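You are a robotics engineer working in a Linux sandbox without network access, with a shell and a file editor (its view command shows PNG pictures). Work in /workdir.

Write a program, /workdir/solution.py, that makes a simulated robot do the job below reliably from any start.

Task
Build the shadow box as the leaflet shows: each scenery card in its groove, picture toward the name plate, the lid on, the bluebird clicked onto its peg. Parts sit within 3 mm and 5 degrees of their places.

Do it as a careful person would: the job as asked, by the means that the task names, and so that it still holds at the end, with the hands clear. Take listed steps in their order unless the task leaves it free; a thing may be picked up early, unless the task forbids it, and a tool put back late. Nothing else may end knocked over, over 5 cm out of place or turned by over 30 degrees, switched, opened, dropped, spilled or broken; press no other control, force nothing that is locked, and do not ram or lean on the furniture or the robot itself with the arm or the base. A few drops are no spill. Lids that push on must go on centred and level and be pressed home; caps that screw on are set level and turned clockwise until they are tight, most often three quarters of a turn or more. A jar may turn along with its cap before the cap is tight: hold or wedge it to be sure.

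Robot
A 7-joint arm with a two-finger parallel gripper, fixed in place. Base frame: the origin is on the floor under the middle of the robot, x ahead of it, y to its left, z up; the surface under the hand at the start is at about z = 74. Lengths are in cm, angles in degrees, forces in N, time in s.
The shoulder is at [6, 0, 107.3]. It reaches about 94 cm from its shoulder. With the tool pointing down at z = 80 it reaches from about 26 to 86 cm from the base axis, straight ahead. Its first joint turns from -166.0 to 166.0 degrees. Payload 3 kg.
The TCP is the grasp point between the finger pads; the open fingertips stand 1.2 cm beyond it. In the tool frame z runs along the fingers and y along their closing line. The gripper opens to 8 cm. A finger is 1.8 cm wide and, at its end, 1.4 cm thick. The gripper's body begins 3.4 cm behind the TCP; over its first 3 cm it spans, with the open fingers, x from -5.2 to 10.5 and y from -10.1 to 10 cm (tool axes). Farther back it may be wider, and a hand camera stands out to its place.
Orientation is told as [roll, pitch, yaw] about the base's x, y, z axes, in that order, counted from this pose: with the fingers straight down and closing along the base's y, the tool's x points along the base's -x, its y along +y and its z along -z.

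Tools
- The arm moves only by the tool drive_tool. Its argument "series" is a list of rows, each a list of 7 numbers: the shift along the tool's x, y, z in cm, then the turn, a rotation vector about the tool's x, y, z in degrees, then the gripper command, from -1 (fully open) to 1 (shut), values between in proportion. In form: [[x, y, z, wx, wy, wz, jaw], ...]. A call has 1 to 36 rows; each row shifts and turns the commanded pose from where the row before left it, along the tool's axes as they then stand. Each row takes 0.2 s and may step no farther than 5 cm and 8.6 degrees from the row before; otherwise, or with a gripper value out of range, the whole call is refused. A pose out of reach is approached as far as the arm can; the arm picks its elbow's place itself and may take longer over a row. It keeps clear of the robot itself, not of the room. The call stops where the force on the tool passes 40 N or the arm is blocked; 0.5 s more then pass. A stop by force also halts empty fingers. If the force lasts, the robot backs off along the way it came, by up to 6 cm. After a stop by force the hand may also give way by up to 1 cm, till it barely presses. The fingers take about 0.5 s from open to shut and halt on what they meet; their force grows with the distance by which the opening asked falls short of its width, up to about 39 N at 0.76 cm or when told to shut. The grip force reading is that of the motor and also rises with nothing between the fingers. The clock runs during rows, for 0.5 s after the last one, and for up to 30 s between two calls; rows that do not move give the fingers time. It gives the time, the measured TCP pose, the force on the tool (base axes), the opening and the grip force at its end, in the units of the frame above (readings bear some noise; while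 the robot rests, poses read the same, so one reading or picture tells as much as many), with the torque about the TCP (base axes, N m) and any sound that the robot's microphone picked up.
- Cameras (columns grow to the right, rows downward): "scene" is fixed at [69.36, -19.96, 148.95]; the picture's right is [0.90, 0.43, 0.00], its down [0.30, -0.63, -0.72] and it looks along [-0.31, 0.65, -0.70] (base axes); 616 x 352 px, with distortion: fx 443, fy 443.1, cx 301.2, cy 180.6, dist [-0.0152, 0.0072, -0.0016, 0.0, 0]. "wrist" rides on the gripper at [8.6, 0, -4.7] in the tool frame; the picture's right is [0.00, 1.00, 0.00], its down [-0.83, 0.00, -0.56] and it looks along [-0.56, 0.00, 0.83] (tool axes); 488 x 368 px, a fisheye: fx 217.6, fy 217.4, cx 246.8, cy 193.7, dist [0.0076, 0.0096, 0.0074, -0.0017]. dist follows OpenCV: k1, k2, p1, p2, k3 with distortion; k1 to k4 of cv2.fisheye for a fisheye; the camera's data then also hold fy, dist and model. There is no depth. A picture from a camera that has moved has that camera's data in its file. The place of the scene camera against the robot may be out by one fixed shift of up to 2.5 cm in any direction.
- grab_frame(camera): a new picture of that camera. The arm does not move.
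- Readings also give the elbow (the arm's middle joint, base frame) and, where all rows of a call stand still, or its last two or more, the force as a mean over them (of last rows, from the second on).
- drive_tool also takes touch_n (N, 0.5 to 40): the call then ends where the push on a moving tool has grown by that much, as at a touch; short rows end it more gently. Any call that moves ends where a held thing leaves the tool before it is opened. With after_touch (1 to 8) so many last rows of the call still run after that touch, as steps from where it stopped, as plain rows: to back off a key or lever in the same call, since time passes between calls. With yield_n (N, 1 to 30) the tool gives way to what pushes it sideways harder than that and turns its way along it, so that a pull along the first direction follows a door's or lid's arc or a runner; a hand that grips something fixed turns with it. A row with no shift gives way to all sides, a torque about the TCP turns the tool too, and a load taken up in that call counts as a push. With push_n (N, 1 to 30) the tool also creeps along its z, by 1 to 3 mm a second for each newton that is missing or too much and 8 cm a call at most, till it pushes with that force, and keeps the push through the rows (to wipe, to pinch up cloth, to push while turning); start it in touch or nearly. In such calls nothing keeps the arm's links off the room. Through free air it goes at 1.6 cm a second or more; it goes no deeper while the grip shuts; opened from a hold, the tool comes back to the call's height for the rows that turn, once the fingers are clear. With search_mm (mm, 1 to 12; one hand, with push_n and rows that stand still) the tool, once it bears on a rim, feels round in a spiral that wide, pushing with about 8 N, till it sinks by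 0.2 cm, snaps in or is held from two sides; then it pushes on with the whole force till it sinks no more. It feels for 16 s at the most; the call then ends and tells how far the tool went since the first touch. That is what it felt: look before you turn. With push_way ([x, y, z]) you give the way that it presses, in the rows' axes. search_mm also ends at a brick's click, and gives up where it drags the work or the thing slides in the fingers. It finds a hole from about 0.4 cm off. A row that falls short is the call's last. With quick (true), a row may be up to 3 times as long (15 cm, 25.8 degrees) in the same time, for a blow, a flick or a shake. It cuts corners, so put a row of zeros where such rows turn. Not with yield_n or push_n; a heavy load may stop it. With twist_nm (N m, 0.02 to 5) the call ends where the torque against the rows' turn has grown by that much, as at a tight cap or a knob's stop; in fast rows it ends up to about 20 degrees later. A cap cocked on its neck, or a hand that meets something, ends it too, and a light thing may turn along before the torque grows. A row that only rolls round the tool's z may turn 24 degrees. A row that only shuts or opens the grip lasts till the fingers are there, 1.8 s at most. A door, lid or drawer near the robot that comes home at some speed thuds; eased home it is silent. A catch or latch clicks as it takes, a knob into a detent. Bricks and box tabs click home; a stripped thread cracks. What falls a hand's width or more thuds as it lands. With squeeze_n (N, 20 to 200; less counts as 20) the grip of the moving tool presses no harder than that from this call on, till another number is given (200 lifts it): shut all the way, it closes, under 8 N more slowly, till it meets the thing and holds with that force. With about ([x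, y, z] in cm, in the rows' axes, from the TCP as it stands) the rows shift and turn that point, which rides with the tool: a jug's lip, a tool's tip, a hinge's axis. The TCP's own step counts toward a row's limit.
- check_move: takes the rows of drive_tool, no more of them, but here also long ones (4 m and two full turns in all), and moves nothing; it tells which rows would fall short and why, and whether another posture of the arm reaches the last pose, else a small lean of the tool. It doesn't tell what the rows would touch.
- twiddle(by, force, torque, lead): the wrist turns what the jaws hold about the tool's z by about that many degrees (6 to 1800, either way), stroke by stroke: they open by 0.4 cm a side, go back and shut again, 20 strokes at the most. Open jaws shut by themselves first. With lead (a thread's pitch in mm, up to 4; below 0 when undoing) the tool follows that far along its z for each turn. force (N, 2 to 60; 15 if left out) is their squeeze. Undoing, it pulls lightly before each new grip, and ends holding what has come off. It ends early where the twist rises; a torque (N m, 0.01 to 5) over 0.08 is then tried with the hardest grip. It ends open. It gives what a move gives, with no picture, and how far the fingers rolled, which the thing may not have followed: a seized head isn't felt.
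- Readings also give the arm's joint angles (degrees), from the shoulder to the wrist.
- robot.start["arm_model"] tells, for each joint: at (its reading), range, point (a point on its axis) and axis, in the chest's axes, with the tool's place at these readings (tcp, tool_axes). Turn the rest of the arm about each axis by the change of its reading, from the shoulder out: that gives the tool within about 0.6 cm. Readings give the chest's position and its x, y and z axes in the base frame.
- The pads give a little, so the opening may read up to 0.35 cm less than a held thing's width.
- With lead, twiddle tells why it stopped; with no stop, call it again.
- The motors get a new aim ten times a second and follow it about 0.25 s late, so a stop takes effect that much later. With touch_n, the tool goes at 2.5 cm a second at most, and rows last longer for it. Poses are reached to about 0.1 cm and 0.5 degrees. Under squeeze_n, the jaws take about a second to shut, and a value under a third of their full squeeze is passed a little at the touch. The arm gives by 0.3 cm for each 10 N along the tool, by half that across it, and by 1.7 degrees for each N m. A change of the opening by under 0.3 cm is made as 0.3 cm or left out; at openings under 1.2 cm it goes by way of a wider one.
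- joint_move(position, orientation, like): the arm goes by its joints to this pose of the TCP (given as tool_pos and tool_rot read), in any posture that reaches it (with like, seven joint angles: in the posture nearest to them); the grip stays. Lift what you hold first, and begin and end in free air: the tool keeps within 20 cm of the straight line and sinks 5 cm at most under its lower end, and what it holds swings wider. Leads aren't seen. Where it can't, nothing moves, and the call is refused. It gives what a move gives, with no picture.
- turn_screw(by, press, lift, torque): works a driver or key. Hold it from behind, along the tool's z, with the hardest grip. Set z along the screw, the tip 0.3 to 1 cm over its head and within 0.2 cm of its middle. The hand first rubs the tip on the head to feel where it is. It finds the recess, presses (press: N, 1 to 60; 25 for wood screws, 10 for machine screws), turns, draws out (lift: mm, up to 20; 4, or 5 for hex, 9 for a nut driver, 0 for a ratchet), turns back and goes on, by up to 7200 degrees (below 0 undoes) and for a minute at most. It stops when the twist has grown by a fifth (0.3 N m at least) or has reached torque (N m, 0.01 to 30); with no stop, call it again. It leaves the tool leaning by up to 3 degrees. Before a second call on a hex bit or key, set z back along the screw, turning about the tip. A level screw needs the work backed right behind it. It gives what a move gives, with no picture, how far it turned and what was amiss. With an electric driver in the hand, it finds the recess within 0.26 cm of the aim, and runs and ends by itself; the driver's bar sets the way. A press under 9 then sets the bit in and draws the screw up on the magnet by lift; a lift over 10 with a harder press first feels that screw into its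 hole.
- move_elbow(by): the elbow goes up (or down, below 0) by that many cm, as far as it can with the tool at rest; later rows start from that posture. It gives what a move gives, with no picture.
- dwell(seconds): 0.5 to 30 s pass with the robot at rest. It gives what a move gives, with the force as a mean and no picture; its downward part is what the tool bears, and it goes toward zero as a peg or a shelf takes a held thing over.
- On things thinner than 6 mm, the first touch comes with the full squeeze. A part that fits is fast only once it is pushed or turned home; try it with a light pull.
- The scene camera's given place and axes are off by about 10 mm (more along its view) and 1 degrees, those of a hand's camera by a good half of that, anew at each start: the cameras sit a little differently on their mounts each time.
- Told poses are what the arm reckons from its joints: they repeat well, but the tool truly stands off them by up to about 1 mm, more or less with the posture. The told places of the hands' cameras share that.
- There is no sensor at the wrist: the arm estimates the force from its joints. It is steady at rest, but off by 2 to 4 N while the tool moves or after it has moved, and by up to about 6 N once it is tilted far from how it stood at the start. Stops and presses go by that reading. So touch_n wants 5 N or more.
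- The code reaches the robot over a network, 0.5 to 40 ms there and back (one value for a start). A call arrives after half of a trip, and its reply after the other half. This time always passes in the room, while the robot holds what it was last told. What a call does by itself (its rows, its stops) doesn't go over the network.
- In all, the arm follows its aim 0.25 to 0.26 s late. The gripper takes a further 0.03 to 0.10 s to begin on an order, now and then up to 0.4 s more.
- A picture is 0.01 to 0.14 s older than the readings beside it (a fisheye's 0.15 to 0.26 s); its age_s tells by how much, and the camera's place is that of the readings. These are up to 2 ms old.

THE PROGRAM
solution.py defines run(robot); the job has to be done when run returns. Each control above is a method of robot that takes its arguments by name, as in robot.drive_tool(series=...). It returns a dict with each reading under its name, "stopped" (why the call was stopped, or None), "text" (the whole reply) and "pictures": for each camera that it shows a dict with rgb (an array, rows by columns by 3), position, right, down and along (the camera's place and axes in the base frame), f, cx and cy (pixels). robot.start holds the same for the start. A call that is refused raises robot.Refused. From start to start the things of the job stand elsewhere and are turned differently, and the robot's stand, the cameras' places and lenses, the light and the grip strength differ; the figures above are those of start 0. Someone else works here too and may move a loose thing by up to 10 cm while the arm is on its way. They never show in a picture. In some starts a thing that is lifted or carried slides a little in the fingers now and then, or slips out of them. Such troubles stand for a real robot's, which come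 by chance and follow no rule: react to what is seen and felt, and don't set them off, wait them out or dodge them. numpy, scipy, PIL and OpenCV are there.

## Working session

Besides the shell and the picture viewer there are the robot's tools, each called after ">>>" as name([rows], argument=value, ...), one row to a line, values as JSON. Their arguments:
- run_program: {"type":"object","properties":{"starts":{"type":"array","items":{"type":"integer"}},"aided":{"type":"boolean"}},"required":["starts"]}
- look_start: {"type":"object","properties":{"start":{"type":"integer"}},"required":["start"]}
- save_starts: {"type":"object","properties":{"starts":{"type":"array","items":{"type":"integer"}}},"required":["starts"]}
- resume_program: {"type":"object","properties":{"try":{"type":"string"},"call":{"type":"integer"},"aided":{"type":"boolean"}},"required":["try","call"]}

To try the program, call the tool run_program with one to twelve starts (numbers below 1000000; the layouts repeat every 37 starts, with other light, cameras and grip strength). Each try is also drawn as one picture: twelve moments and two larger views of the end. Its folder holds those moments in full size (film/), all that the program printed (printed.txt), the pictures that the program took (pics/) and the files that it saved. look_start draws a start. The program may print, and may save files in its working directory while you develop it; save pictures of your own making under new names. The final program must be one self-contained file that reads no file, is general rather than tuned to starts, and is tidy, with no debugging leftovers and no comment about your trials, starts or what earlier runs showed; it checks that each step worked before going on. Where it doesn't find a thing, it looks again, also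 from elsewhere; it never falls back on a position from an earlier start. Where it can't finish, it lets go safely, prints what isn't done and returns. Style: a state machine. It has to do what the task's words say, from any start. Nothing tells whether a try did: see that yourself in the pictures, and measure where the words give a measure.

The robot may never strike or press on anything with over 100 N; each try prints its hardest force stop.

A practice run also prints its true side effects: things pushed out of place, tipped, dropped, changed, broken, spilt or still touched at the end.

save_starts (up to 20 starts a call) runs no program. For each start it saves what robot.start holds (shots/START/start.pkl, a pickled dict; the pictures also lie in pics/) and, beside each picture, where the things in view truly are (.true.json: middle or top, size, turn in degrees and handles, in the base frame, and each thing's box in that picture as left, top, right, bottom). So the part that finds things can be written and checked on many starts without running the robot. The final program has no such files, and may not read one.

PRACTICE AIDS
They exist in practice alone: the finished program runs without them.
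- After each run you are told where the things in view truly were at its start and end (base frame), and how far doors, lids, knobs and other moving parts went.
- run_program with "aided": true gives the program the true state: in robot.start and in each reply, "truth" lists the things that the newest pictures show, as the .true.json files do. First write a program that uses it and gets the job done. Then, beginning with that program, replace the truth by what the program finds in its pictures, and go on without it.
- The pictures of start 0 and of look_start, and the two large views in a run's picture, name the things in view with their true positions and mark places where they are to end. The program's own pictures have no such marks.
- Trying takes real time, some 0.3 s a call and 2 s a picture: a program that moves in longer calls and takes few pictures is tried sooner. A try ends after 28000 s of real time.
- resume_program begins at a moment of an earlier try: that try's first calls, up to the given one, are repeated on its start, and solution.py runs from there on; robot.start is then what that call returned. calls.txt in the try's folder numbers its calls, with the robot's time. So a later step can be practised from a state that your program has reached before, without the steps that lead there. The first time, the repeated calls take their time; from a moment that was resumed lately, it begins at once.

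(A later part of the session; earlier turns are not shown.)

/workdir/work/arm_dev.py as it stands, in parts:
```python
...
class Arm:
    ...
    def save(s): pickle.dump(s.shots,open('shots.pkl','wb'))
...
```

>>> run_program(starts=[3000,3001,3002,3003,3004,3005,3006,3007,3008,3009,3010,3011])

```text
start 3000: the program ran to its end; ended at 493 s after 282 calls; force stops 0; side effects: none; picture: runs/058_start3000/film.png
truly, at the start (base frame, cm): shadow box frame middle [46.4, 38.5, 80.7], turned -40.0 degrees; blue scenery card middle [28.4, 78.0, 79.9], turned -45.0 degrees; purple scenery card middle [29.8, 56.8, 79.9], turned -45.0 degrees; teal scenery card middle [18.5, 68.1, 79.9], turned -45.0 degrees; green scenery card middle [39.7, 66.6, 79.9], turned -45.0 degrees; brown scenery card middle [24.7, 51.7, 79.9], turned -45.0 degrees; yellow scenery card middle [23.5, 73.0, 79.9], turned -45.0 degrees; red scenery card middle [34.6, 61.6, 79.9], turned -45.0 degrees; shadow box lid middle [55.9, 19.6, 77.1], turned -134.0 degrees; wooden bluebird middle [72.7, 16.2, 75.9], turned 170.0 degrees; shadow box project board middle [45.3, 46.1, 75.2], turned -45.0 degrees
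truly, at the end (base frame, cm): shadow box frame middle [46.3, 38.6, 80.7], turned -39.0 degrees; blue scenery card middle [51.5, 44.8, 81.5], turned -39.0 degrees; purple scenery card middle [49.8, 43.0, 81.5], turned -39.0 degrees; teal scenery card middle [48.4, 41.1, 81.5], turned -39.0 degrees; green scenery card middle [46.9, 39.2, 81.5], turned -39.0 degrees; brown scenery card middle [45.3, 37.5, 81.5], turned -39.0 degrees; yellow scenery card middle [43.8, 35.6, 81.5], turned -39.0 degrees; red scenery card middle [42.3, 33.7, 81.5], turned -39.0 degrees; shadow box lid middle [46.8, 39.3, 88.0], turned 141.0 degrees; wooden bluebird middle [46.8, 39.3, 91.1], turned -40.0 degrees; shadow box project board middle [45.3, 46.1, 75.2], turned -45.0 degrees; shadow box leaflet middle [69.0, 62.7, 87.3], turned -42.0 degrees
bird: stopped in row 5: the held thing left the tool; the commanded pose is now the measured one
The shadow box is built.

start 3001: the program ran to its end; ended at 482 s after 277 calls; force stops 0; side effects: none; picture: runs/058_start3001/film.png
truly, at the start (base frame, cm): shadow box frame middle [34.4, 48.4, 80.7], turned -44.0 degrees; blue scenery card middle [16.4, 79.4, 79.9], turned -44.0 degrees; purple scenery card middle [18.2, 58.3, 79.9], turned -44.0 degrees; teal scenery card middle [6.7, 69.3, 79.9], turned -44.0 degrees; green scenery card middle [27.9, 68.4, 79.9], turned -44.0 degrees; brown scenery card middle [13.3, 53.1, 79.9], turned -44.0 degrees; yellow scenery card middle [11.5, 74.4, 79.9], turned -44.0 degrees; red scenery card middle [22.9, 63.2, 79.9], turned -44.0 degrees; shadow box lid middle [47.5, 32.6, 77.1], turned 58.0 degrees; wooden bluebird middle [64.0, 17.6, 75.6], turned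 -4.0 degrees; shadow box project board middle [34.0, 48.0, 75.2], turned -44.0 degrees
truly, at the end (base frame, cm): shadow box frame middle [34.5, 48.4, 80.7], turned -44.0 degrees; blue scenery card middle [40.0, 54.2, 81.5], turned -44.0 degrees; purple scenery card middle [38.3, 52.6, 81.5], turned -44.0 degrees; teal scenery card middle [36.7, 50.8, 81.5], turned -44.0 degrees; green scenery card middle [35.0, 49.1, 81.5], turned -44.0 degrees; brown scenery card middle [33.4, 47.3, 81.5], turned -44.0 degrees; yellow scenery card middle [31.7, 45.6, 81.5], turned -44.0 degrees; red scenery card middle [30.1, 43.9, 81.5], turned -44.0 degrees; shadow box lid middle [35.0, 49.1, 88.0], turned -44.0 degrees; wooden bluebird middle [35.0, 49.1, 91.1], turned -44.0 degrees; shadow box project board middle [34.0, 48.0, 75.2], turned -44.0 degrees; shadow box leaflet middle [54.8, 71.3, 87.3], turned -55.0 degrees
The shadow box is built.

start 3002: the program ran to its end; ended at 492 s after 261 calls; force stops 0; side effects: none; picture: runs/058_start3002/film.png
truly, at the start (base frame, cm): shadow box frame middle [42.5, 38.0, 80.7], turned 138.0 degrees; blue scenery card middle [31.4, 77.2, 79.9], turned -47.0 degrees; purple scenery card middle [31.9, 55.9, 79.9], turned -47.0 degrees; teal scenery card middle [21.1, 67.7, 79.9], turned -47.0 degrees; green scenery card middle [42.2, 65.4, 79.9], turned -47.0 degrees; brown scenery card middle [26.7, 51.1, 79.9], turned -47.0 degrees; yellow scenery card middle [26.3, 72.4, 79.9], turned -47.0 degrees; red scenery card middle [36.9, 60.5, 79.9], turned -47.0 degrees; shadow box lid middle [65.4, 31.3, 77.1], turned -45.0 degrees; wooden bluebird middle [70.7, 12.5, 75.9], turned 102.0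 degrees; shadow box project board middle [47.0, 44.7, 75.2], turned -47.0 degrees
truly, at the end (base frame, cm): shadow box frame middle [42.4, 38.0, 80.7], turned 138.0 degrees; blue scenery card middle [37.0, 32.0, 81.5], turned 138.0 degrees; purple scenery card middle [38.6, 33.7, 81.5], turned 138.0 degrees; teal scenery card middle [40.3, 35.5, 81.5], turned 138.0 degrees; green scenery card middle [41.8, 37.3, 81.5], turned 138.0 degrees; brown scenery card middle [43.5, 39.1, 81.5], turned 138.0 degrees; yellow scenery card middle [45.0, 40.9, 81.5], turned 138.0 degrees; red scenery card middle [46.7, 42.7, 81.5], turned 137.0 degrees; shadow box lid middle [41.8, 37.3, 88.0], turned -42.0 degrees; wooden bluebird middle [41.8, 37.3, 91.1], turned 138.0 degrees; shadow box project board middle [47.0, 44.7, 75.2], turned -47.0 degrees
The shadow box is built.

start 3003: the program ran to its end; ended at 450 s after 263 calls; force stops 0; side effects: none; picture: runs/058_start3003/film.png
truly, at the start (base frame, cm): shadow box frame middle [59.3, -3.7, 80.7], turned -77.0 degrees; blue scenery card middle [75.3, 31.6, 79.9], turned -92.0 degrees; purple scenery card middle [60.9, 16.0, 79.9], turned -92.0 degrees; teal scenery card middle [61.3, 32.0, 79.9], turned -92.0 degrees; green scenery card middle [74.9, 15.6, 79.9], turned -92.0 degrees; brown scenery card middle [53.7, 16.2, 79.9], turned -91.0 degrees; yellow scenery card middle [68.3, 31.8, 79.9], turned -92.0 degrees; red scenery card middle [67.7, 15.8, 79.9], turned -92.0 degrees; shadow box lid middle [60.1, -24.5, 77.1], turned 93.0 degrees; wooden bluebird middle [53.6, -37.9, 75.9], turned 16.0 degrees; shadow box project board middle [63.9, -2.6, 75.2], turned -92.0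 degrees
truly, at the end (base frame, cm): shadow box frame middle [59.3, -3.6, 80.7], turned -77.0 degrees; blue scenery card middle [67.2, -1.8, 81.5], turned -77.0 degrees; purple scenery card middle [64.8, -2.4, 81.5], turned -77.0 degrees; teal scenery card middle [62.5, -2.9, 81.5], turned -77.0 degrees; green scenery card middle [60.2, -3.5, 81.5], turned -77.0 degrees; brown scenery card middle [57.8, -4.0, 81.5], turned -77.0 degrees; yellow scenery card middle [55.5, -4.5, 81.5], turned -77.0 degrees; red scenery card middle [53.2, -4.9, 81.5], turned -77.0 degrees; shadow box lid middle [60.2, -3.3, 88.0], turned 103.0 degrees; wooden bluebird middle [60.2, -3.3, 91.1], turned -78.0 degrees; shadow box project board middle [63.9, -2.6, 75.2], turned -92.0 degrees
bird: the bird is not where it was
The shadow box is built.

start 3004: the program ran to its end; ended at 507 s after 294 calls; force stops 1, the hardest at 40 N; side effects: none; picture: runs/058_start3004/film.png
truly, at the start (base frame, cm): shadow box frame middle [43.3, 42.0, 80.7], turned -45.0 degrees; blue scenery card middle [25.8, 73.4, 79.9], turned -45.0 degrees; purple scenery card middle [27.3, 52.1, 79.9], turned -45.0 degrees; teal scenery card middle [15.9, 63.4, 79.9], turned -45.0 degrees; green scenery card middle [37.1, 62.1, 79.9], turned -45.0 degrees; brown scenery card middle [22.2, 47.1, 79.9], turned -45.0 degrees; yellow scenery card middle [20.9, 68.4, 79.9], turned -45.0 degrees; red scenery card middle [32.1, 57.0, 79.9], turned -45.0 degrees; shadow box lid middle [56.0, 26.9, 77.1], turned -44.0 degrees; wooden bluebird middle [59.6, 10.5, 75.9], turned -138.0 degrees
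truly, at the end (base frame, cm): shadow box frame middle [43.2, 42.0, 80.7], turned -44.0 degrees; blue scenery card middle [48.8, 47.8, 81.5], turned -44.0 degrees; purple scenery card middle [47.1, 46.1, 81.5], turned -44.0 degrees; teal scenery card middle [45.5, 44.5, 81.5], turned -44.0 degrees; green scenery card middle [43.7, 42.7, 81.5], turned -44.0 degrees; brown scenery card middle [42.1, 41.0, 81.5], turned -44.0 degrees; yellow scenery card middle [40.4, 39.3, 81.5], turned -44.0 degrees; red scenery card middle [38.7, 37.6, 81.5], turned -44.0 degrees; shadow box lid middle [43.8, 42.7, 88.0], turned -44.0 degrees; wooden bluebird middle [43.8, 42.7, 91.1], turned -45.0 degrees; shadow box project board middle [42.9, 41.6, 75.2], turned -45.0 degrees; shadow box leaflet middle [70.5, 54.8, 87.3], turned -48.0 degrees
brown: stopped in row 1: the force on the tool passed its limit at 40 N (the readings are from after the stop); the commanded pose is now the measured one
bird: stopped in row 6: the held thing left the tool; the commanded pose is now the measured one
The shadow box is built.

start 3005: the program ran to its end; ended at 564 s after 310 calls; force stops 0; side effects: none; picture: runs/058_start3005/film.png
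truly, at the start (base frame, cm): shadow box frame middle [34.2, 50.7, 80.7], turned -47.0 degrees; blue scenery card middle [18.2, 82.8, 79.9], turned -47.0 degrees; purple scenery card middle [18.7, 61.5, 79.9], turned -47.0 degrees; teal scenery card middle [7.9, 73.3, 79.9], turned -47.0 degrees; green scenery card middle [29.0, 71.0, 79.9], turned -47.0 degrees; brown scenery card middle [13.4, 56.7, 79.9], turned -47.0 degrees; yellow scenery card middle [13.0, 78.1, 79.9], turned -47.0 degrees; red scenery card middle [23.7, 66.1, 79.9], turned -47.0 degrees; shadow box lid middle [46.1, 34.1, 77.1], turned -58.0 degrees; wooden bluebird middle [59.5, 21.0, 75.9], turned 143.0 degrees; shadow box project board middle [33.8, 50.3, 75.2], turned -47.0 degrees
truly, at the end (base frame, cm): shadow box frame middle [34.2, 50.7, 80.7], turned -47.0 degrees; blue scenery card middle [40.1, 56.2, 81.5], turned -47.0 degrees; purple scenery card middle [38.4, 54.6, 81.5], turned -47.0 degrees; teal scenery card middle [36.6, 53.0, 81.5], turned -47.0 degrees; green scenery card middle [34.8, 51.3, 81.5], turned -47.0 degrees; brown scenery card middle [33.1, 49.7, 81.5], turned -47.0 degrees; yellow scenery card middle [31.3, 48.1, 81.5], turned -47.0 degrees; red scenery card middle [29.6, 46.4, 81.5], turned -47.0 degrees; shadow box lid middle [34.9, 51.4, 88.0], turned -47.0 degrees; wooden bluebird middle [34.9, 51.4, 91.1], turned -47.0 degrees; shadow box project board middle [33.8, 50.3, 75.2], turned -47.0 degrees; shadow box leaflet middle [57.9, 71.7, 87.3], turned -36.0 degrees
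red: stopped in row 8: the held thing left the tool; the commanded pose is now the measured one
The shadow box is built.

start 3006: the program ran to its end; ended at 1475 s after 696 calls; force stops 1, the hardest at 40 N; side effects: scene sky on the floor; picture: runs/058_start3006/film.png
truly, at the start (base frame, cm): shadow box frame middle [28.1, 52.7, 80.7], turned -45.0 degrees; blue scenery card middle [10.9, 84.2, 79.9], turned -45.0 degrees; purple scenery card middle [12.2, 63.0, 79.9], turned -45.0 degrees; teal scenery card middle [0.9, 74.3, 79.9], turned -45.0 degrees; green scenery card middle [22.1, 72.8, 79.9], turned -45.0 degrees; brown scenery card middle [7.1, 57.9, 79.9], turned -45.0 degrees; yellow scenery card middle [5.9, 79.3, 79.9], turned -45.0 degrees; red scenery card middle [17.0, 67.8, 79.9], turned -45.0 degrees; shadow box lid middle [43.9, 38.8, 77.1], turned -45.0 degrees; wooden bluebird middle [28.2, 28.9, 75.6], turned -73.0 degrees; shadow box project board middle [27.7, 52.3, 75.2], turned -45.0 degrees
truly, at the end (base frame, cm): shadow box frame middle [28.1, 52.7, 80.7], turned -45.0 degrees; purple scenery card middle [32.1, 56.8, 81.5], turned -45.0 degrees; teal scenery card middle [30.4, 55.0, 81.5], turned -45.0 degrees; green scenery card middle [28.7, 53.4, 81.5], turned -45.0 degrees; brown scenery card middle [27.0, 51.7, 81.5], turned -45.0 degrees; yellow scenery card middle [25.3, 50.0, 81.5], turned -45.0 degrees; red scenery card middle [23.7, 48.2, 81.5], turned -45.0 degrees; shadow box lid middle [43.9, 38.8, 77.1], turned -45.0 degrees; wooden bluebird middle [28.0, 28.9, 75.5], turned -72.0 degrees; shadow box leaflet middle [54.9, 67.7, 87.3], turned -50.0 degrees; shadow box project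 board middle [27.7, 52.3, 75.2], turned -45.0 degrees
blue: stopped in row 1: the force on the tool passed its limit at 40 N (the readings are from after the stop); the commanded pose is now the measured one
blue: a pose is out of reach
blue: the card is not in sight
blue: the card is not in sight
blue: the card is not in sight
blue: the card is not in sight
blue: the card is not in sight
blue: the card is not in sight
blue: the card is not in sight
blue: the card is not in sight
blue: the card is not in sight
blue: the card is not in sight
Not done: blue, lid, bird

start 3007: the program ran to its end; ended at 597 s after 305 calls; force stops 0; side effects: none; picture: runs/058_start3007/film.png
truly, at the start (base frame, cm): shadow box frame middle [48.7, 48.8, 80.7], turned 126.0 degrees; blue scenery card middle [34.4, 81.5, 79.9], turned -47.0 degrees; purple scenery card middle [35.1, 60.3, 79.9], turned -47.0 degrees; teal scenery card middle [24.1, 72.0, 79.9], turned -47.0 degrees; green scenery card middle [45.3, 69.8, 79.9], turned -47.0 degrees; brown scenery card middle [29.8, 55.4, 79.9], turned -47.0 degrees; yellow scenery card middle [29.3, 76.7, 79.9], turned -47.0 degrees; red scenery card middle [40.0, 64.9, 79.9], turned -47.0 degrees; shadow box lid middle [75.7, 33.2, 77.1], turned -127.0 degrees; wooden bluebird middle [54.8, 36.2, 75.9], turned 107.0 degrees; shadow box project board middle [50.2, 49.1, 75.2], turned -47.0 degrees
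truly, at the end (base frame, cm): shadow box frame middle [48.8, 48.7, 80.7], turned 126.0 degrees; blue scenery card middle [42.2, 44.0, 81.5], turned 126.0 degrees; purple scenery card middle [44.2, 45.4, 81.5], turned 126.0 degrees; teal scenery card middle [46.2, 46.7, 81.5], turned 126.0 degrees; green scenery card middle [48.1, 48.1, 81.5], turned 126.0 degrees; brown scenery card middle [49.9, 49.6, 81.5], turned 126.0 degrees; yellow scenery card middle [51.9, 51.0, 81.5], turned 126.0 degrees; red scenery card middle [53.9, 52.4, 81.5], turned 126.0 degrees; shadow box lid middle [48.1, 48.1, 88.0], turned 126.0 degrees; wooden bluebird middle [48.1, 48.1, 91.1], turned 125.0 degrees; shadow box project board middle [50.2, 49.1, 75.2], turned -47.0 degrees; shadow box leaflet middle [70.7, 74.1, 87.3], turned -54.0 degrees
The shadow box is built.

start 3008: the program ran to its end; ended at 662 s after 362 calls; force stops 0; side effects: none; picture: runs/058_start3008/film.png
truly, at the start (base frame, cm): shadow box frame middle [51.9, 48.8, 80.7], turned -45.0 degrees; blue scenery card middle [34.6, 80.3, 79.9], turned -45.0 degrees; purple scenery card middle [36.0, 59.1, 79.9], turned -45.0 degrees; teal scenery card middle [24.7, 70.4, 79.9], turned -45.0 degrees; green scenery card middle [45.9, 68.9, 79.9], turned -45.0 degrees; brown scenery card middle [30.9, 54.0, 79.9], turned -45.0 degrees; yellow scenery card middle [29.7, 75.4, 79.9], turned -45.0 degrees; red scenery card middle [40.8, 63.9, 79.9], turned -45.0 degrees; shadow box lid middle [67.5, 38.1, 77.1], turned -52.0 degrees; wooden bluebird middle [64.0, 18.4, 75.9], turned 66.0 degrees
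truly, at the end (base frame, cm): shadow box frame middle [52.1, 48.8, 80.7], turned -46.0 degrees; blue scenery card middle [57.8, 54.5, 81.5], turned -45.0 degrees; purple scenery card middle [56.1, 52.8, 81.5], turned -46.0 degrees; teal scenery card middle [54.4, 51.1, 81.5], turned -46.0 degrees; green scenery card middle [52.7, 49.5, 81.5], turned -46.0 degrees; brown scenery card middle [50.9, 47.8, 81.5], turned -46.0 degrees; yellow scenery card middle [49.3, 46.2, 81.5], turned -46.0 degrees; red scenery card middle [47.5, 44.5, 81.5], turned -46.0 degrees; shadow box lid middle [52.7, 49.5, 88.0], turned -46.0 degrees; wooden bluebird middle [52.7, 49.5, 91.1], turned -46.0 degrees; shadow box project board middle [51.5, 48.4, 75.2], turned -45.0 degrees; shadow box leaflet middle [79.2, 66.9, 87.3], turned -53.0 degrees
teal: stopped in row 4: the held thing left the tool; the commanded pose is now the measured one
bird: the bird is not where it was
bird: stopped in row 20: the held thing left the tool; the commanded pose is now the measured one
The shadow box is built.

start 3009: the program ran to its end; ended at 581 s after 315 calls; force stops 0; side effects: none; picture: runs/058_start3009/film.png
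truly, at the start (base frame, cm): shadow box frame middle [53.7, 27.8, 80.7], turned 51.0 degrees; blue scenery card middle [31.1, 69.8, 79.9], turned -45.0 degrees; purple scenery card middle [32.5, 48.5, 79.9], turned -45.0 degrees; teal scenery card middle [21.2, 59.9, 79.9], turned -45.0 degrees; green scenery card middle [42.4, 58.5, 79.9], turned -45.0 degrees; brown scenery card middle [27.4, 43.5, 79.9], turned -45.0 degrees; yellow scenery card middle [26.1, 64.8, 79.9], turned -45.0 degrees; red scenery card middle [37.3, 53.4, 79.9], turned -45.0 degrees; shadow box lid middle [78.9, 9.2, 77.1], turned 169.0 degrees; wooden bluebird middle [53.6, 9.3, 75.5], turned -115.0 degrees
truly, at the end (base frame, cm): shadow box frame middle [53.6, 27.7, 80.7], turned 51.0 degrees; blue scenery card middle [47.4, 32.8, 81.5], turned 51.0 degrees; purple scenery card middle [49.3, 31.3, 81.5], turned 51.0 degrees; teal scenery card middle [51.1, 29.8, 81.5], turned 51.0 degrees; green scenery card middle [53.0, 28.3, 81.5], turned 51.0 degrees; brown scenery card middle [54.8, 26.8, 81.5], turned 51.0 degrees; yellow scenery card middle [56.7, 25.2, 81.5], turned 51.0 degrees; red scenery card middle [58.5, 23.8, 81.5], turned 51.0 degrees; shadow box lid middle [53.0, 28.2, 88.0], turned -129.0 degrees; wooden bluebird middle [53.0, 28.2, 91.1], turned 51.0 degrees; shadow box project board middle [48.0, 38.0, 75.2], turned -45.0 degrees; shadow box leaflet middle [63.4, 64.0, 87.3], turned -40.0 degrees
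bird: stopped in row 23: the held thing left the tool; the commanded pose is now the measured one
The shadow box is built.

start 3010: the program ran to its end; ended at 521 s after 291 calls; force stops 0; side effects: none; picture: runs/058_start3010/film.png
truly, at the start (base frame, cm): shadow box frame middle [46.1, 56.0, 80.7], turned -56.0 degrees; blue scenery card middle [26.0, 84.4, 79.9], turned -45.0 degrees; purple scenery card middle [27.6, 63.2, 79.9], turned -45.0 degrees; teal scenery card middle [16.2, 74.4, 79.9], turned -45.0 degrees; green scenery card middle [37.4, 73.2, 79.9], turned -45.0 degrees; brown scenery card middle [22.5, 58.1, 79.9], turned -45.0 degrees; yellow scenery card middle [21.1, 79.4, 79.9], turned -45.0 degrees; red scenery card middle [32.3, 68.0, 79.9], turned -45.0 degrees; shadow box lid middle [54.6, 33.2, 77.1], turned -148.0 degrees; wooden bluebird middle [74.1, 29.1, 75.9], turned 50.0 degrees
truly, at the end (base frame, cm): shadow box frame middle [46.1, 55.9, 80.7], turned -56.0 degrees; blue scenery card middle [52.8, 60.5, 81.5], turned -56.0 degrees; purple scenery card middle [50.8, 59.1, 81.5], turned -56.0 degrees; teal scenery card middle [48.8, 57.8, 81.5], turned -56.0 degrees; green scenery card middle [46.8, 56.5, 81.5], turned -56.0 degrees; brown scenery card middle [44.8, 55.2, 81.5], turned -56.0 degrees; yellow scenery card middle [42.9, 53.8, 81.5], turned -56.0 degrees; red scenery card middle [40.8, 52.5, 81.5], turned -56.0 degrees; shadow box lid middle [46.9, 56.4, 88.0], turned 124.0 degrees; wooden bluebird middle [46.9, 56.4, 91.1], turned -55.0 degrees; shadow box project board middle [43.2, 52.7, 75.2], turned -45.0 degrees; shadow box leaflet middle [62.7, 80.6, 87.3], turned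 -51.0 degrees
The shadow box is built.

start 3011: the program ran to its end; ended at 448 s after 247 calls; force stops 0; side effects: none; picture: runs/058_start3011/film.png
truly, at the start (base frame, cm): shadow box frame middle [59.2, -1.4, 80.7], turned -6.0 degrees; blue scenery card middle [73.3, 34.0, 79.9], turned -89.0 degrees; purple scenery card middle [59.5, 17.9, 79.9], turned -89.0 degrees; teal scenery card middle [59.3, 33.9, 79.9], turned -89.0 degrees; green scenery card middle [73.5, 18.0, 79.9], turned -89.0 degrees; brown scenery card middle [52.3, 17.8, 79.9], turned -89.0 degrees; yellow scenery card middle [66.3, 34.0, 79.9], turned -89.0 degrees; red scenery card middle [66.3, 18.0, 79.9], turned -89.0 degrees; shadow box lid middle [65.4, -21.5, 77.1], turned -89.0 degrees; wooden bluebird middle [61.1, -40.0, 75.9], turned -55.0 degrees; shadow box project board middle [63.2, -0.6, 75.2], turned -89.0 degrees
truly, at the end (base frame, cm): shadow box frame middle [59.2, -1.6, 80.7], turned -6.0 degrees; blue scenery card middle [60.1, 6.5, 81.5], turned -6.0 degrees; purple scenery card middle [59.8, 4.1, 81.5], turned -6.0 degrees; teal scenery card middle [59.6, 1.7, 81.5], turned -6.0 degrees; green scenery card middle [59.3, -0.7, 81.5], turned -6.0 degrees; brown scenery card middle [59.1, -3.1, 81.5], turned -6.0 degrees; yellow scenery card middle [58.9, -5.4, 81.5], turned -5.0 degrees; red scenery card middle [58.6, -7.8, 81.5], turned -6.0 degrees; shadow box lid middle [59.2, -0.6, 88.0], turned 174.0 degrees; wooden bluebird middle [59.2, -0.6, 91.1], turned -6.0 degrees; shadow box project board middle [63.2, -0.6, 75.2], turned -89.0 degrees
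The shadow box is built.
```

```bash
cd /workdir && cp solution.py work/final_058.py && head -45 runs/058_start3006/calls.txt | cut -c1-260; ls runs/058_start3006 runs/058_start3006/pics | head -60
```

```text
1 5.2 s drive_tool
2 5.2 s grab_frame
3 7.8 s drive_tool
4 7.8 s grab_frame
5 10.2 s drive_tool
6 10.2 s grab_frame
7 20.0 s drive_tool
8 20.1 s grab_frame
9 23.3 s drive_tool
10 23.3 s grab_frame
11 26.2 s drive_tool
12 26.3 s grab_frame
13 31.1 s drive_tool
14 31.1 s grab_frame
15 35.6 s drive_tool
16 35.6 s grab_frame
17 38.9 s drive_tool
18 38.9 s grab_frame
19 46.5 s drive_tool
20 46.5 s grab_frame
21 48.4 s drive_tool
22 48.5 s grab_frame
23 52.3 s drive_tool
24 57.7 s joint_move
25 57.7 s check_move
26 60.9 s drive_tool
27 60.9 s grab_frame
28 62.3 s drive_tool
29 62.3 s grab_frame
30 64.3 s drive_tool
31 66.0 s drive_tool
32 68.8 s drive_tool
33 71.1 s drive_tool
34 72.6 s drive_tool
35 74.6 s drive_tool
36 75.9 s check_move
37 79.5 s drive_tool
38 83.2 s drive_tool
39 84.4 s drive_tool
40 86.3 s drive_tool
41 88.0 s drive_tool
42 88.9 s drive_tool
43 90.7 s drive_tool
44 92.2 s drive_tool
45 94.0 s drive_tool
runs/058_start3006:
calls.txt
film
film.png
pics
printed.txt
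solution.py

runs/058_start3006/pics:
000_scene.json
000_scene.png
000_wrist.json
000_wrist.png
003_wrist.json
003_wrist.png
005_wrist.json
005_wrist.png
008_wrist.json
008_wrist.png
011_wrist.json
011_wrist.png
013_wrist.json
013_wrist.png
016_wrist.json
016_wrist.png
018_wrist.json
018_wrist.png
021_wrist.json
021_wrist.png
023_wrist.json
023_wrist.png
026_wrist.json
026_wrist.png
028_wrist.json
028_wrist.png
035_wrist.json
035_wrist.png
037_wrist.json
037_wrist.png
062_wrist.json
062_wrist.png
064_wrist.json
064_wrist.png
067_wrist.json
067_wrist.png
071_wrist.json
071_wrist.png
074_wrist.json
074_wrist.png
077_wrist.json
077_wrist.png
094_wrist.json
094_wrist.png
096_wrist.json
096_wrist.png
099_wrist.json
099_wrist.png
103_wrist.json
103_wrist.png
106_wrist.json
```

View /workdir/runs/058_start3006/film.png

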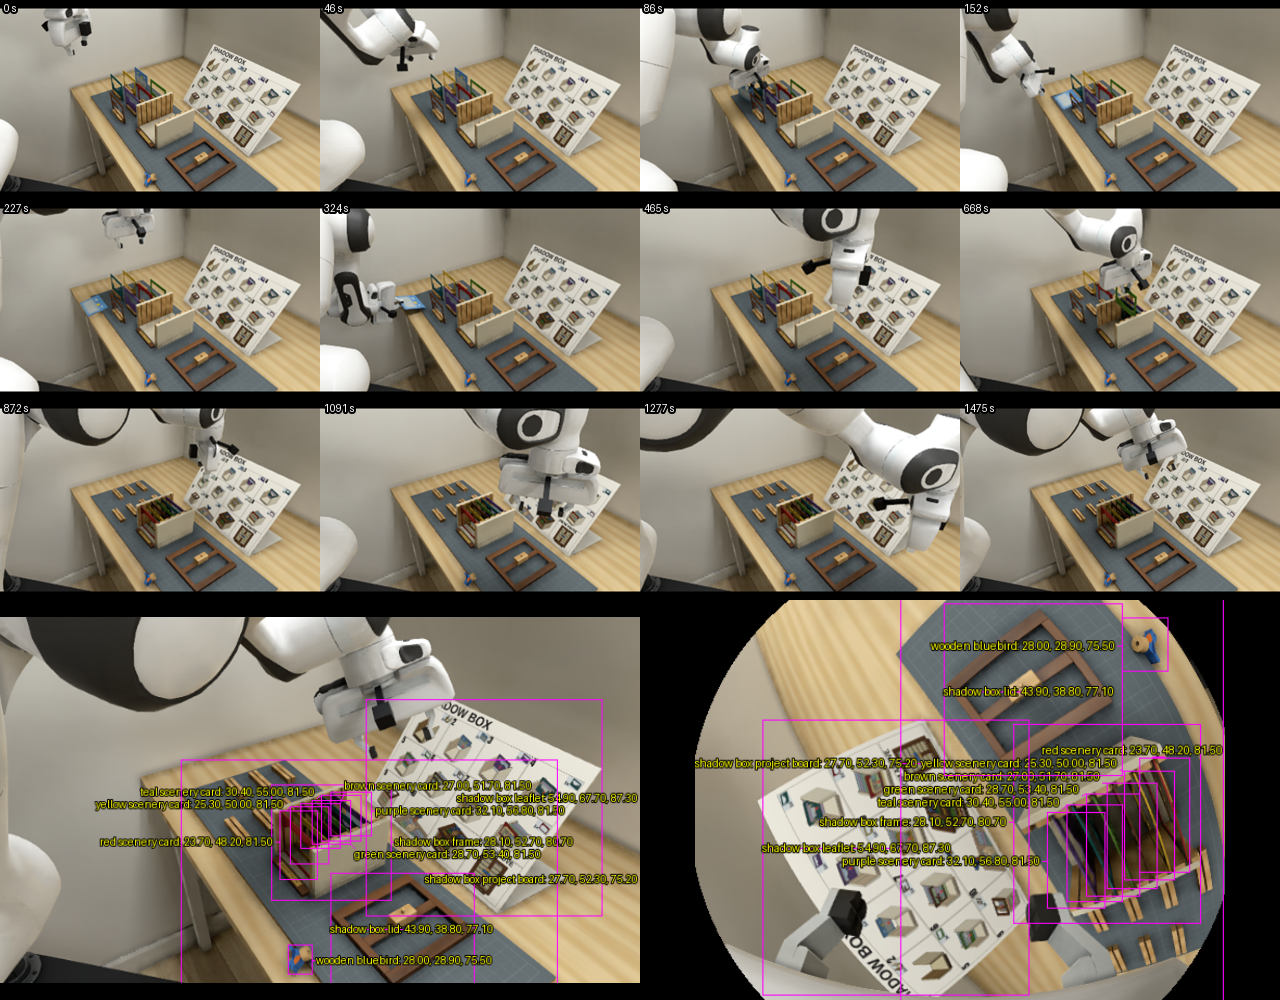

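```bash
cd /workdir && sed -n 45,150p runs/058_start3006/calls.txt | awk '{printf "%s:%s:%s ", $1,$2,substr($4,1,5)}'; echo; ls runs/058_start3006/film; python3 - <<'E'
from PIL import Image
import glob
names=['026','028','035','037','062','064']
W=Image.new('RGB',(488*3,368*2))
for i,n in enumerate(names):
    W.paste(Image.open(f'/workdir/runs/058_start3006/pics/{n}_wrist.png'),(488*(i%3),368*(i//3)))
W.save('/workdir/work/v.png')
E
cat work/dev_tail.py | head -80
```

```text
45:94.0:drive 46:95.3:drive 47:97.8:drive 48:97.9:grab_ 49:100.5:drive 50:100.5:grab_ 51:103.0:drive 52:103.1:grab_ 53:108.2:check 54:112.7:drive 55:112.8:grab_ 56:112.8:check 57:114.8:drive 58:114.8:grab_ 59:114.9:check 60:117.4:drive 61:117.4:grab_ 62:127.3:check 63:127.9:check 64:131.6:drive 65:134.8:drive 66:135.9:drive 67:142.8:drive 68:144.6:drive 69:146.3:drive 70:147.8:drive 71:149.6:drive 72:151.7:drive 73:155.3:drive 74:155.3:grab_ 75:157.9:drive 76:157.9:grab_ 77:160.5:drive 78:160.5:grab_ 79:165.5:check 80:170.3:drive 81:170.3:grab_ 82:170.4:check 83:172.3:drive 84:172.4:grab_ 85:172.4:check 86:175.2:drive 87:175.2:grab_ 88:182.9:check 89:185.1:drive 90:185.1:grab_ 91:185.1:check 92:186.9:drive 93:186.9:grab_ 94:187.0:check 95:189.5:drive 96:189.6:grab_ 97:199.5:check 98:200.1:check 99:203.8:drive 100:206.9:drive 101:208.1:drive 102:214.7:drive 103:216.4:drive 104:218.1:drive 105:219.7:drive 106:221.4:drive 107:223.3:drive 108:226.7:drive 109:226.7:grab_ 110:229.3:drive 111:229.3:grab_ 112:231.9:drive 113:231.9:grab_ 114:237.0:check 115:241.7:drive 116:241.8:grab_ 117:241.8:check 118:243.8:drive 119:243.8:grab_ 120:243.9:check 121:246.6:drive 122:246.7:grab_ 123:256.1:check 124:256.6:check 125:259.5:drive 126:262.4:drive 127:263.6:drive 128:266.4:drive 129:268.1:drive 130:269.9:drive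 131:271.4:drive 132:273.1:drive 133:275.1:drive 134:278.2:drive 135:278.3:grab_ 136:280.8:drive 137:280.9:grab_ 138:283.4:drive 139:283.5:grab_ 140:288.3:check 141:293.0:drive 142:293.1:grab_ 143:293.1:check 144:295.1:drive 145:295.1:grab_ 146:295.2:check 147:297.7:drive 148:297.8:grab_ 149:306.4:check 150:310.8:drive 
00_0s.png
01_46s.png
02_86s.png
03_152s.png
04_227s.png
05_324s.png
06_465s.png
07_668s.png
08_872s.png
09_1091s.png
10_1277s.png
11_1475s.png


# ======================= development only
import pickle, sys, time, traceback, base64
np.set_printoptions(suppress=True, linewidth=200, precision=2)
LOG = dict(calls=[], views=[], fits=[], states=[])
VERBOSE = 2
RESUME = TABLE_POSE = None
def _where(depth=2):
    f = sys._getframe(depth); out = []
    while f and len(out) < 3:
        n = f.f_code.co_name
        if n not in ('drive', 'follow', '<genexpr>', '<listcomp>', 'call', 'best_of', 'look', 'look_from', 'run', 'go', 'move') and not n.startswith('_'): out.append(n)
        if n == 'run': break
        f = f.f_back
    return '<'.join(out)
class Rec:
    def __init__(s, r):
        s._r = r; s.start = r.start; s.Refused = r.Refused; s.n = 0
    def __getattr__(s, name):
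        fn = getattr(s._r, name)
        def call(**k):
            out = fn(**k); s.n += 1
            LOG['calls'].append((name, k, dict(out), _where()))
            if name == 'grab_frame': pass
            elif name == 'check_move':
                print(f'#{s.n} check_move', _where(), out['text'][:200])
            else:
                o = {a: b for a, b in k.items() if a != 'series'}
                print(f"#{s.n} {out['time_s']:.0f}s {_where()} {len(k.get('series', []))}r {o or ''} p{out['tool_pos']} r{out['tool_rot']} F{out['contact_force']} w{out['width']} q7 {out['joint angles'][6]}", (out['stopped'] or '')[:90], 'HEARD ' + str(out['heard']) if 'heard' in out else '')
            return out
        return call
_look0 = Bench.look
def _look(self, *a, **k):
    v = _look0(self, *a, **k); v.index = len(LOG['views'])
    LOG['views'].append(dict(call=len(LOG['calls']) - 1, where=_where(), mount=v.mount, gains=self.gains, tool=self.arm.tool, width=self.arm.width, board=self.board, frame=self.frame, lid=self.lid, bird=self.bird, waiting=dict(self.waiting), placed=list(self.placed), held=self.held if self.load else None))
    return v
Bench.look = _look
_fit0 = fit
def fit(shape, start, views, *a, **k):
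    s = _fit0(shape, start, views, *a, **k)
    name = next((n for n, v in globals().items() if v is shape), None) or next((c for c, v in CARD_SHAPES.items() if v is shape), None) or next(('whole ' + c for c, v in WHOLE_CARD_SHAPES.items() if v is shape), None) or 'held'
    idx = [getattr(v, 'index', -1) for v in views]
    if not name.startswith('ROUGH'):
        LOG['fits'].append(dict(name=name, start=start, pose=s.pose, score=s.score, count=s.count, views=idx, mount=views[0].mount, where=_where()))
        print(f'  fit {name} v{idx} {_where()} at {s.pose[:3, 3]} yaw {yaw_of(s.pose):.2f} lean {lean_of(s.pose):.2f} moved {difference(start, s.pose)} score {s.score:.2f} n {s.count}')
    return s
_fhc0 = fit_held_card
def fit_held_card(view, card, colour, *k):
    s = _fhc0(view, card, colour, *k); print('   HELD', difference(card, s.pose), round(s.score, 2)); return s
def _wrap(name):
    f = getattr(Job, name)
    def _state(self):
        b = self.bench
        snap = dict(job={k: v for k, v in vars(self).items() if k not in ('robot', 'arm', 'bench', 'survey')}, arm={k: v for k, v in vars(self.arm).items() if k not in ('robot', 'reading')},
                    bench={k: v for k, v in vars(b).items() if k not in ('robot', 'arm', 'load')}, load=None if not b.load else self.part)
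        LOG['states'].append((name, self.robot.n, pickle.dumps(snap)))
        print(f"== [{len(LOG['states']) - 1}] {name} {self.part} @{self.robot.n}")
        try: return f(self)
        except (Setback, ValueError, self.robot.Refused) as e:
            if not isinstance(e, Setback): traceback.print_exc(file=sys.stdout); e = 'EXC ' + repr(e)
            print('!! SETBACK', name, self.part, e); LOG.setdefault('setbacks', []).append((name, self.part, str(e)[:70])); raise
    setattr(Job, name, _state)
for _n in [n for n in vars(Job) if n.split('_')[-1] in ('card', 'lid', 'bird') and not n.startswith('choose') or n in ('survey', 'recover', 'give_up', 'put_down')]: _wrap(_n)
DROPS = {}
_follow0 = Arm.follow
def _follow(self, poses):
    job = LOG.get('job'); f = sys._getframe(1); names = []
    while f: names.append(f.f_code.co_name); f = f.f_back
    if job and job.bench.load and 'go' in names and len(poses) > 4 and DROPS.get(job.part) and names[names.index('go') + 1:][:2] != ['give_up']:
        share = DROPS[job.part].pop(0); k = max(1, int(len(poses) * share))
        print('DROP', job.part, share); self.drive(self.rows_through(poses[:k]) + [[0.] * 6 + [0.2 if job.part in CARDS else -1.]] * 4 + self.still(6)); raise Setback('dropped on purpose')
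    return _follow0(self, poses)
Arm.follow = _follow
def run(robot):
    import io
    rec = Rec(robot); t0 = time.process_time(); real = sys.stdout; sys.stdout = buf = io.StringIO()
    try:
        if RESUME:
            name, n, blob = RESUME; snap = pickle.loads(base64.b64decode(blob)); rec.n = n
```

View /workdir/work/v.png

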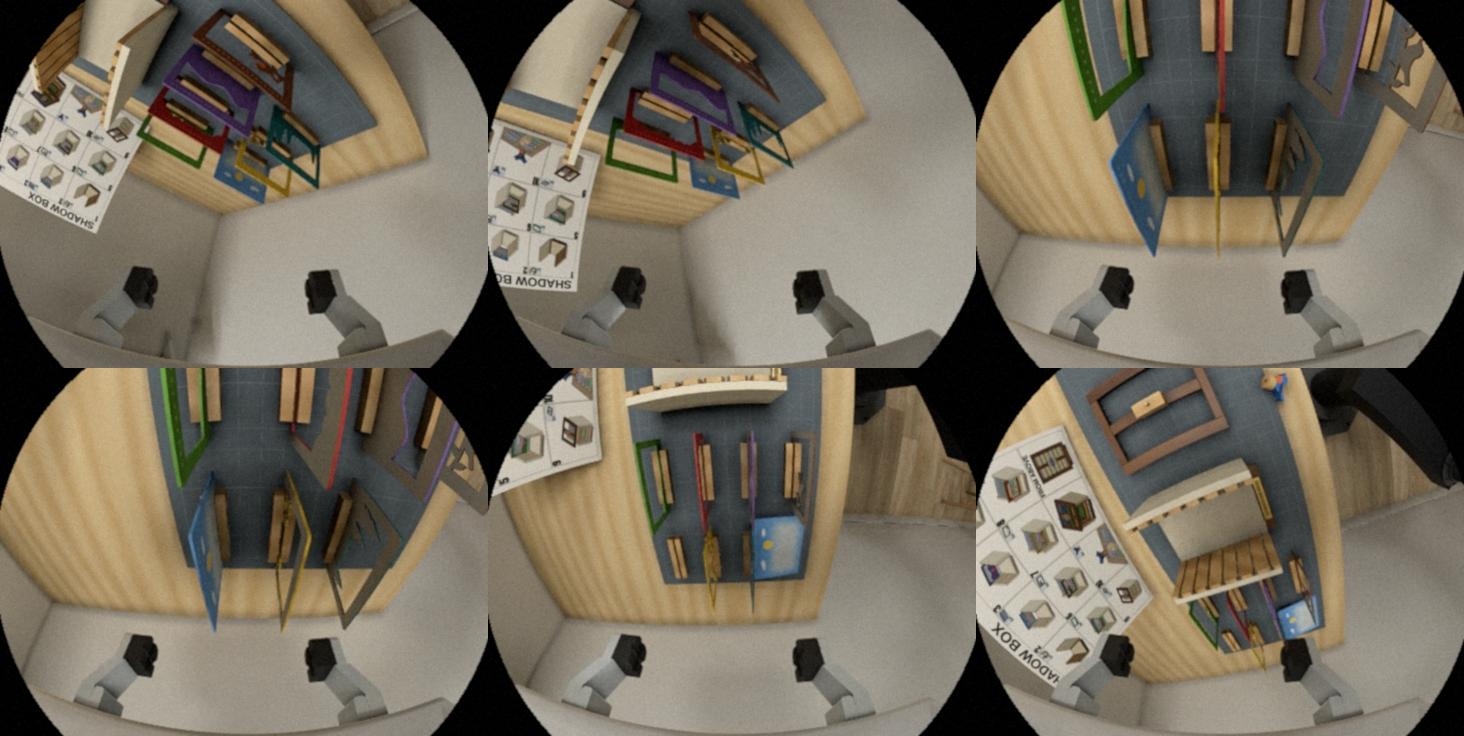

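```bash
cd /workdir && cat work/x_stop.py; cat work/tr.sh; sed -n 80,120p work/dev_tail.py; cat src/60_arm.py
```

```text
_next0 = Job.next_step
Job.next_step = lambda self: self.withdraw if 'blue' in self.bench.placed else _next0(self)
Job.TRIES = 5
#!/bin/bash
# tr.sh RUN FROM_PATTERN LINES : condensed trace
awk -v p="$2" '$0 ~ p {f=1} f' /workdir/runs/$1/trace.txt | grep -v "check_move\|overview<\|views_of<\|s recover \|rise<recover" | awk '/fit whole/{ if ($(NF-2)>best) {best=$(NF-2); line=$0}; next} /fit (FRAME|LID|BOARD)/ && !/track_/ {next} {if (line!="") print line; line=""; best=0; print}' | sed -e 's/fit_loose_card<sight_card<//' -e "s/stopped in row \([0-9]*\): the force on the tool changed.*/TOUCH@\1/" -e "s/'touch_n'/t/" -e "s/'squeeze_n'/sq/" | cut -c1-200 | head -${3:-60}
            name, n, blob = RESUME; snap = pickle.loads(base64.b64decode(blob)); rec.n = n
            job = Job.__new__(Job); arm = Arm.__new__(Arm); bench = Bench.__new__(Bench)
            vars(job).update({"tried": [], "jammed": False, "postponed": set(), **snap["job"]}, robot=rec, arm=arm, bench=bench); vars(arm).update(snap['arm'], robot=rec, reading=robot.start); vars(bench).update({"table": TABLE_POSE, **snap["bench"]}, robot=rec, arm=arm)
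            L = snap['load']; bench.load = [] if not L else [card_solid(L)] if L in CARDS else LID.solids if L == 'lid' else BIRD.solids
            first = [getattr(job, name)]; survey = job.survey
            job.survey = lambda: first.pop()() if first else survey()
        else:
            job = Job(rec)
        LOG['job'] = job; job.run()
    except Exception:
        traceback.print_exc(file=sys.stdout)
    LOG.pop('job', None); sys.stdout = real; open('trace.txt', 'w').write(buf.getvalue()); print(buf.getvalue().strip().split('\n')[-1][:300])
    print('SETBACKS', LOG.get('setbacks', []), 'heard', [(c[3], c[2]['heard']) for c in LOG['calls'] if 'heard' in c[2]])
    print('cpu %.0f s, calls %d, views %d' % (time.process_time() - t0, rec.n, len(LOG['views'])))
    LOG['start'] = {k: v for k, v in robot.start.items()}
    for c in LOG['calls']:
        for p in (c[2].get('pictures') or {}).values(): p['rgb'] = cv2.imencode('.png', np.asarray(p['rgb']))[1]
    pickle.dump(LOG, open('log.pkl', 'wb'))


# ---------------------------------------------------------------- the arm


class Setback(Exception):
    """A step did not work as it should."""


class Arm:
    """Moves of the tool. Each is planned from the measured pose, which takes out steady errors."""

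    WRIST_BACK, WRIST_ASIDE, STRETCH = 20.7, 8.8, 71.2
    ROLL_MIDDLE, ROLL_PLAY = -45.0, 168.0
    KNUCKLE_ASIDE, KNUCKLE_RADIUS = 9.7, 8.5  # the ball in which the forearm ends

    def __init__(self, robot):
        self.robot = robot
        self.sounds, self.from_camera = [], []
        self.note(robot.start)
        self.jaw = float(np.clip(1 - self.width / 4, -1, 1))
        self.shoulder = np.add(robot.start["chest position"], robot.start["arm_model"]["point"][0])

    def note(self, reading):
        turned = Rotation.from_euler("xyz", reading["tool_rot"], degrees=True).as_matrix()
        self.reading, self.tool, self.width = reading, pose(reading["tool_pos"], turned @ DOWN), reading["width"]
        self.sounds.append(str(reading.get("heard", "")))

    def heard(self, *words):
        return any(word in sound for word in words for sound in self.sounds)

    def steady(self, camera):
        """The told pose of the wrist camera bears less noise than the tool's own reading."""
        self.from_camera.append(difference(camera, self.tool))
        self.tool = camera @ nudge(np.mean(self.from_camera, axis=0))

    # ---- reach

    def azimuth(self, point):
        return np.degrees(np.arctan2(point[1] - self.shoulder[1], point[0] - self.shoulder[0]))

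    def stretch(self, T):
        """How far the wrist is from the shoulder at this pose of the tool."""
        x, y, z = apply(inverse(T), self.shoulder) + (0, 0, self.WRIST_BACK)
        return np.hypot(np.hypot(x, y) - self.WRIST_ASIDE, z)

    def roll(self, T):
        """About how far the last joint is from the middle of its range at this pose."""
        x, y, _ = apply(inverse(T), self.shoulder + 20 * UP)
        return wrap(np.degrees(np.arctan2(-y, x)) - self.ROLL_MIDDLE)

    def knuckles(self, T):
        """Where the forearm may end at this pose of the tool, as the elbow swings."""
        x, y, _ = apply(inverse(T), self.shoulder + 20 * UP)
        middle = (*self.KNUCKLE_ASIDE * unit((x, y)), -self.WRIST_BACK)
        return np.array([apply(T @ turn(z=angle), middle) for angle in (0, 25, 50)])

    @property
    def twisted(self):
        """Whether the elbow has drifted far to one side, or the wrist has folded over."""
        angles = self.reading["joint angles"]
        return abs(angles[2]) > 60 or angles[5] < 0

    def reaches(self, *poses):
        return all(self.stretch(T) < self.STRETCH and abs(self.roll(T)) < self.ROLL_PLAY for T in poses)

    def manages(self, poses):
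        """Asks the robot whether it can follow these poses from where it is."""
        rows = self.rows_through(poses[::-(len(poses) // 36 + 1)][::-1])
        return "every row is in reach" in self.robot.check_move(series=rows)["text"]

    # ---- paths

    def axes_at(self, point, spin, tilt):
        """Tool axes by their spin and their tilt from straight down, as the shoulder faces the point."""
        return rotation((0, 0, self.azimuth(point))) @ rotation(tilt) @ rotation((0, 0, -spin)) @ DOWN

    def spin_and_tilt(self, T):
        """The reverse of axes_at; of the spins a full turn apart, the one that the last joint allows."""
        local = rotation((0, 0, -self.azimuth(T[:3, 3]))) @ T[:3, :3] @ DOWN
        _, _, z, w = Rotation.from_matrix(local).as_quat()
        joint = self.reading["joint angles"][6] if T is self.tool else self.ROLL_MIDDLE + self.roll(T)
        spin = joint + wrap(-2 * np.degrees(np.arctan2(z, w)) - joint)
        return np.r_[spin, rotation_vector(local @ rotation((0, 0, spin)))]

    def route(self, start, target, clearance, hull):
        """Up until the hull's points (in tool axes) are over the clearance, across, and down to the target."""
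        first, last = (np.r_[T[:3, 3], self.spin_and_tilt(T)] for T in (start, target))
        count = int(max(norm((last - first)[:3]) / 3.5, norm((last - first)[3:]) / 7)) + 2
        across = [pose(s[:3], self.axes_at(s[:3], s[3], s[4:])) for s in np.linspace(first, last, count)]
        level = clearance - min((hull @ T[2, :3]).min() for T in across)
        for T, height in zip(across, np.linspace(max(first[2], level), max(last[2], level), count)):
            T[2, 3] = height
        return self.lines(start, [*across, target])

    @staticmethod
    def lines(start, targets, step=3.8, swing=8.2):
        """Poses a row apart on the straight lines from the start through the targets."""
        poses = [start]
        for target in targets:
            begin = poses[-1]
            way, spin = target[:3, 3] - begin[:3, 3], difference(begin, target)[3:]
            count = int(np.ceil(max(norm(way) / step, norm(spin) / swing) - 1e-6))
            poses += [pose(begin[:3, 3] + way * t / count, begin[:3, :3] @ rotation(spin * t / count))
                      for t in range(1, count + 1)]
        return poses[1:] or [start]

    def slid(self, target, point=(0, 0, 0)):
        """The present orientation, placed so that a point (in tool axes) is where the target would put it."""
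        return pose(apply(target, point) - apply(self.tool, point)) @ self.tool

    def gaze(self, point, distance, spin=0.0, sideways=0.0, outward=0.0):
        """A tool pose in reach from which the wrist camera sees the point."""
        for more in range(0, 45, 5):
            axes = self.axes_at(point, spin, (sideways, -outward - more, 0))
            T = pose(point - axes @ (CAMERA_PLACE + distance * SIGHT_LINE), axes)
            if self.stretch(T) < self.STRETCH - 2.5:
                break
        return T

    # ---- moves

    @property
    def downward(self):
        return (-self.tool[2, :3]).tolist()

    def still(self, count):
        return [[0.0] * 6 + [self.jaw]] * count

    def rows_through(self, poses):
        return [[*map(float, difference(a, b)), self.jaw] for a, b in zip([self.tool, *poses], poses)]

    def drive(self, rows, **options):
        """Sends the rows; tells whether a touch that was asked for ended them."""
        for first in range(0, len(rows), 36):
            self.note(self.robot.drive_tool(series=rows[first:first + 36], **options))
            stopped = self.reading["stopped"]
            if stopped and "as much as was asked" in stopped:
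                return True
            if stopped or "out of reach" in self.reading["text"]:
                raise Setback(stopped or "a pose is out of reach")
        return False

    def follow(self, poses):
        self.drive(self.rows_through(poses) + self.still(2))
        miss = difference(poses[-1], self.tool)
        if norm(miss[:3]) > 1.5 or norm(miss[3:]) > 4:
            raise Setback("the arm fell short of its aim")

    def move(self, *targets, step=3.8):
        self.follow(self.lines(self.tool, targets, step))

    def rise(self, height):
        """Gently for the first stretch, where the fingers or their load are still among things."""
        gentle = self.lines(self.tool, [shift(z=min(height, 2)) @ self.tool], 0.7)
        self.follow(gentle + self.lines(gentle[-1], [shift(z=height) @ self.tool], 2.5))

    def unroll(self):
        """Turns the last joint away from its limit, if it is there."""
        roll = self.reading["joint angles"][6] - self.ROLL_MIDDLE
        if abs(roll) > self.ROLL_PLAY - 10:
            self.move(self.tool @ turn(z=-np.copysign(25, roll)))

    def swing_to(self, point):
        """Goes to the point by the joints, to end with the elbow up and the fingers down."""
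        heading, spin = float(self.azimuth(point)), float(np.clip(self.reading["joint angles"][6], -150, 60))
        self.note(self.robot.joint_move(position=point.tolist(), orientation=[0, 0, float(wrap(heading - spin))],
                                        like=[heading, 10, 0, 105, 0, 65, spin]))

    def feel(self, *targets, force=8.0, step=0.5):
        """Goes straight to the targets unless something is in the way; tells whether something is.

        The force is only an estimate, so a touch counts when it comes twice at one place.
        """
        before = None
        for _ in range(4):
            if not self.drive(self.rows_through(self.lines(self.tool, targets, step)), touch_n=force):
                return False
            if before is not None and norm(difference(before, self.tool)[:3]) < 0.25:
                break
            before, targets = self.tool, targets[-1:]
        return True

    def press(self, force):
        """Presses straight down with about this force."""
        below = shift(z=-0.8 - 0.04 * force) @ self.tool
        self.drive(self.rows_through(self.lines(self.tool, [below], 0.12)), touch_n=force)

    def wipe(self, *targets):
        """Goes through the targets at whatever height keeps up a light push on what is under the fingers."""
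        rows = self.still(5) + self.rows_through(self.lines(self.tool, targets, 0.4))
        self.drive(rows, push_n=7, push_way=self.downward)

    def seek(self, millimetres):
        """Feels round for the opening under the load, and eases off again."""
        self.note(self.robot.drive_tool(series=self.still(10), push_n=9, search_mm=millimetres, push_way=self.downward))
        self.drive(self.rows_through([shift(z=0.25) @ self.tool]) + self.still(2))

    def grip(self, opening, gently=False):
        self.jaw = float(1 - opening / 4)
        self.drive(self.still(7 if gently else 5), squeeze_n=20 if gently else 200)
```

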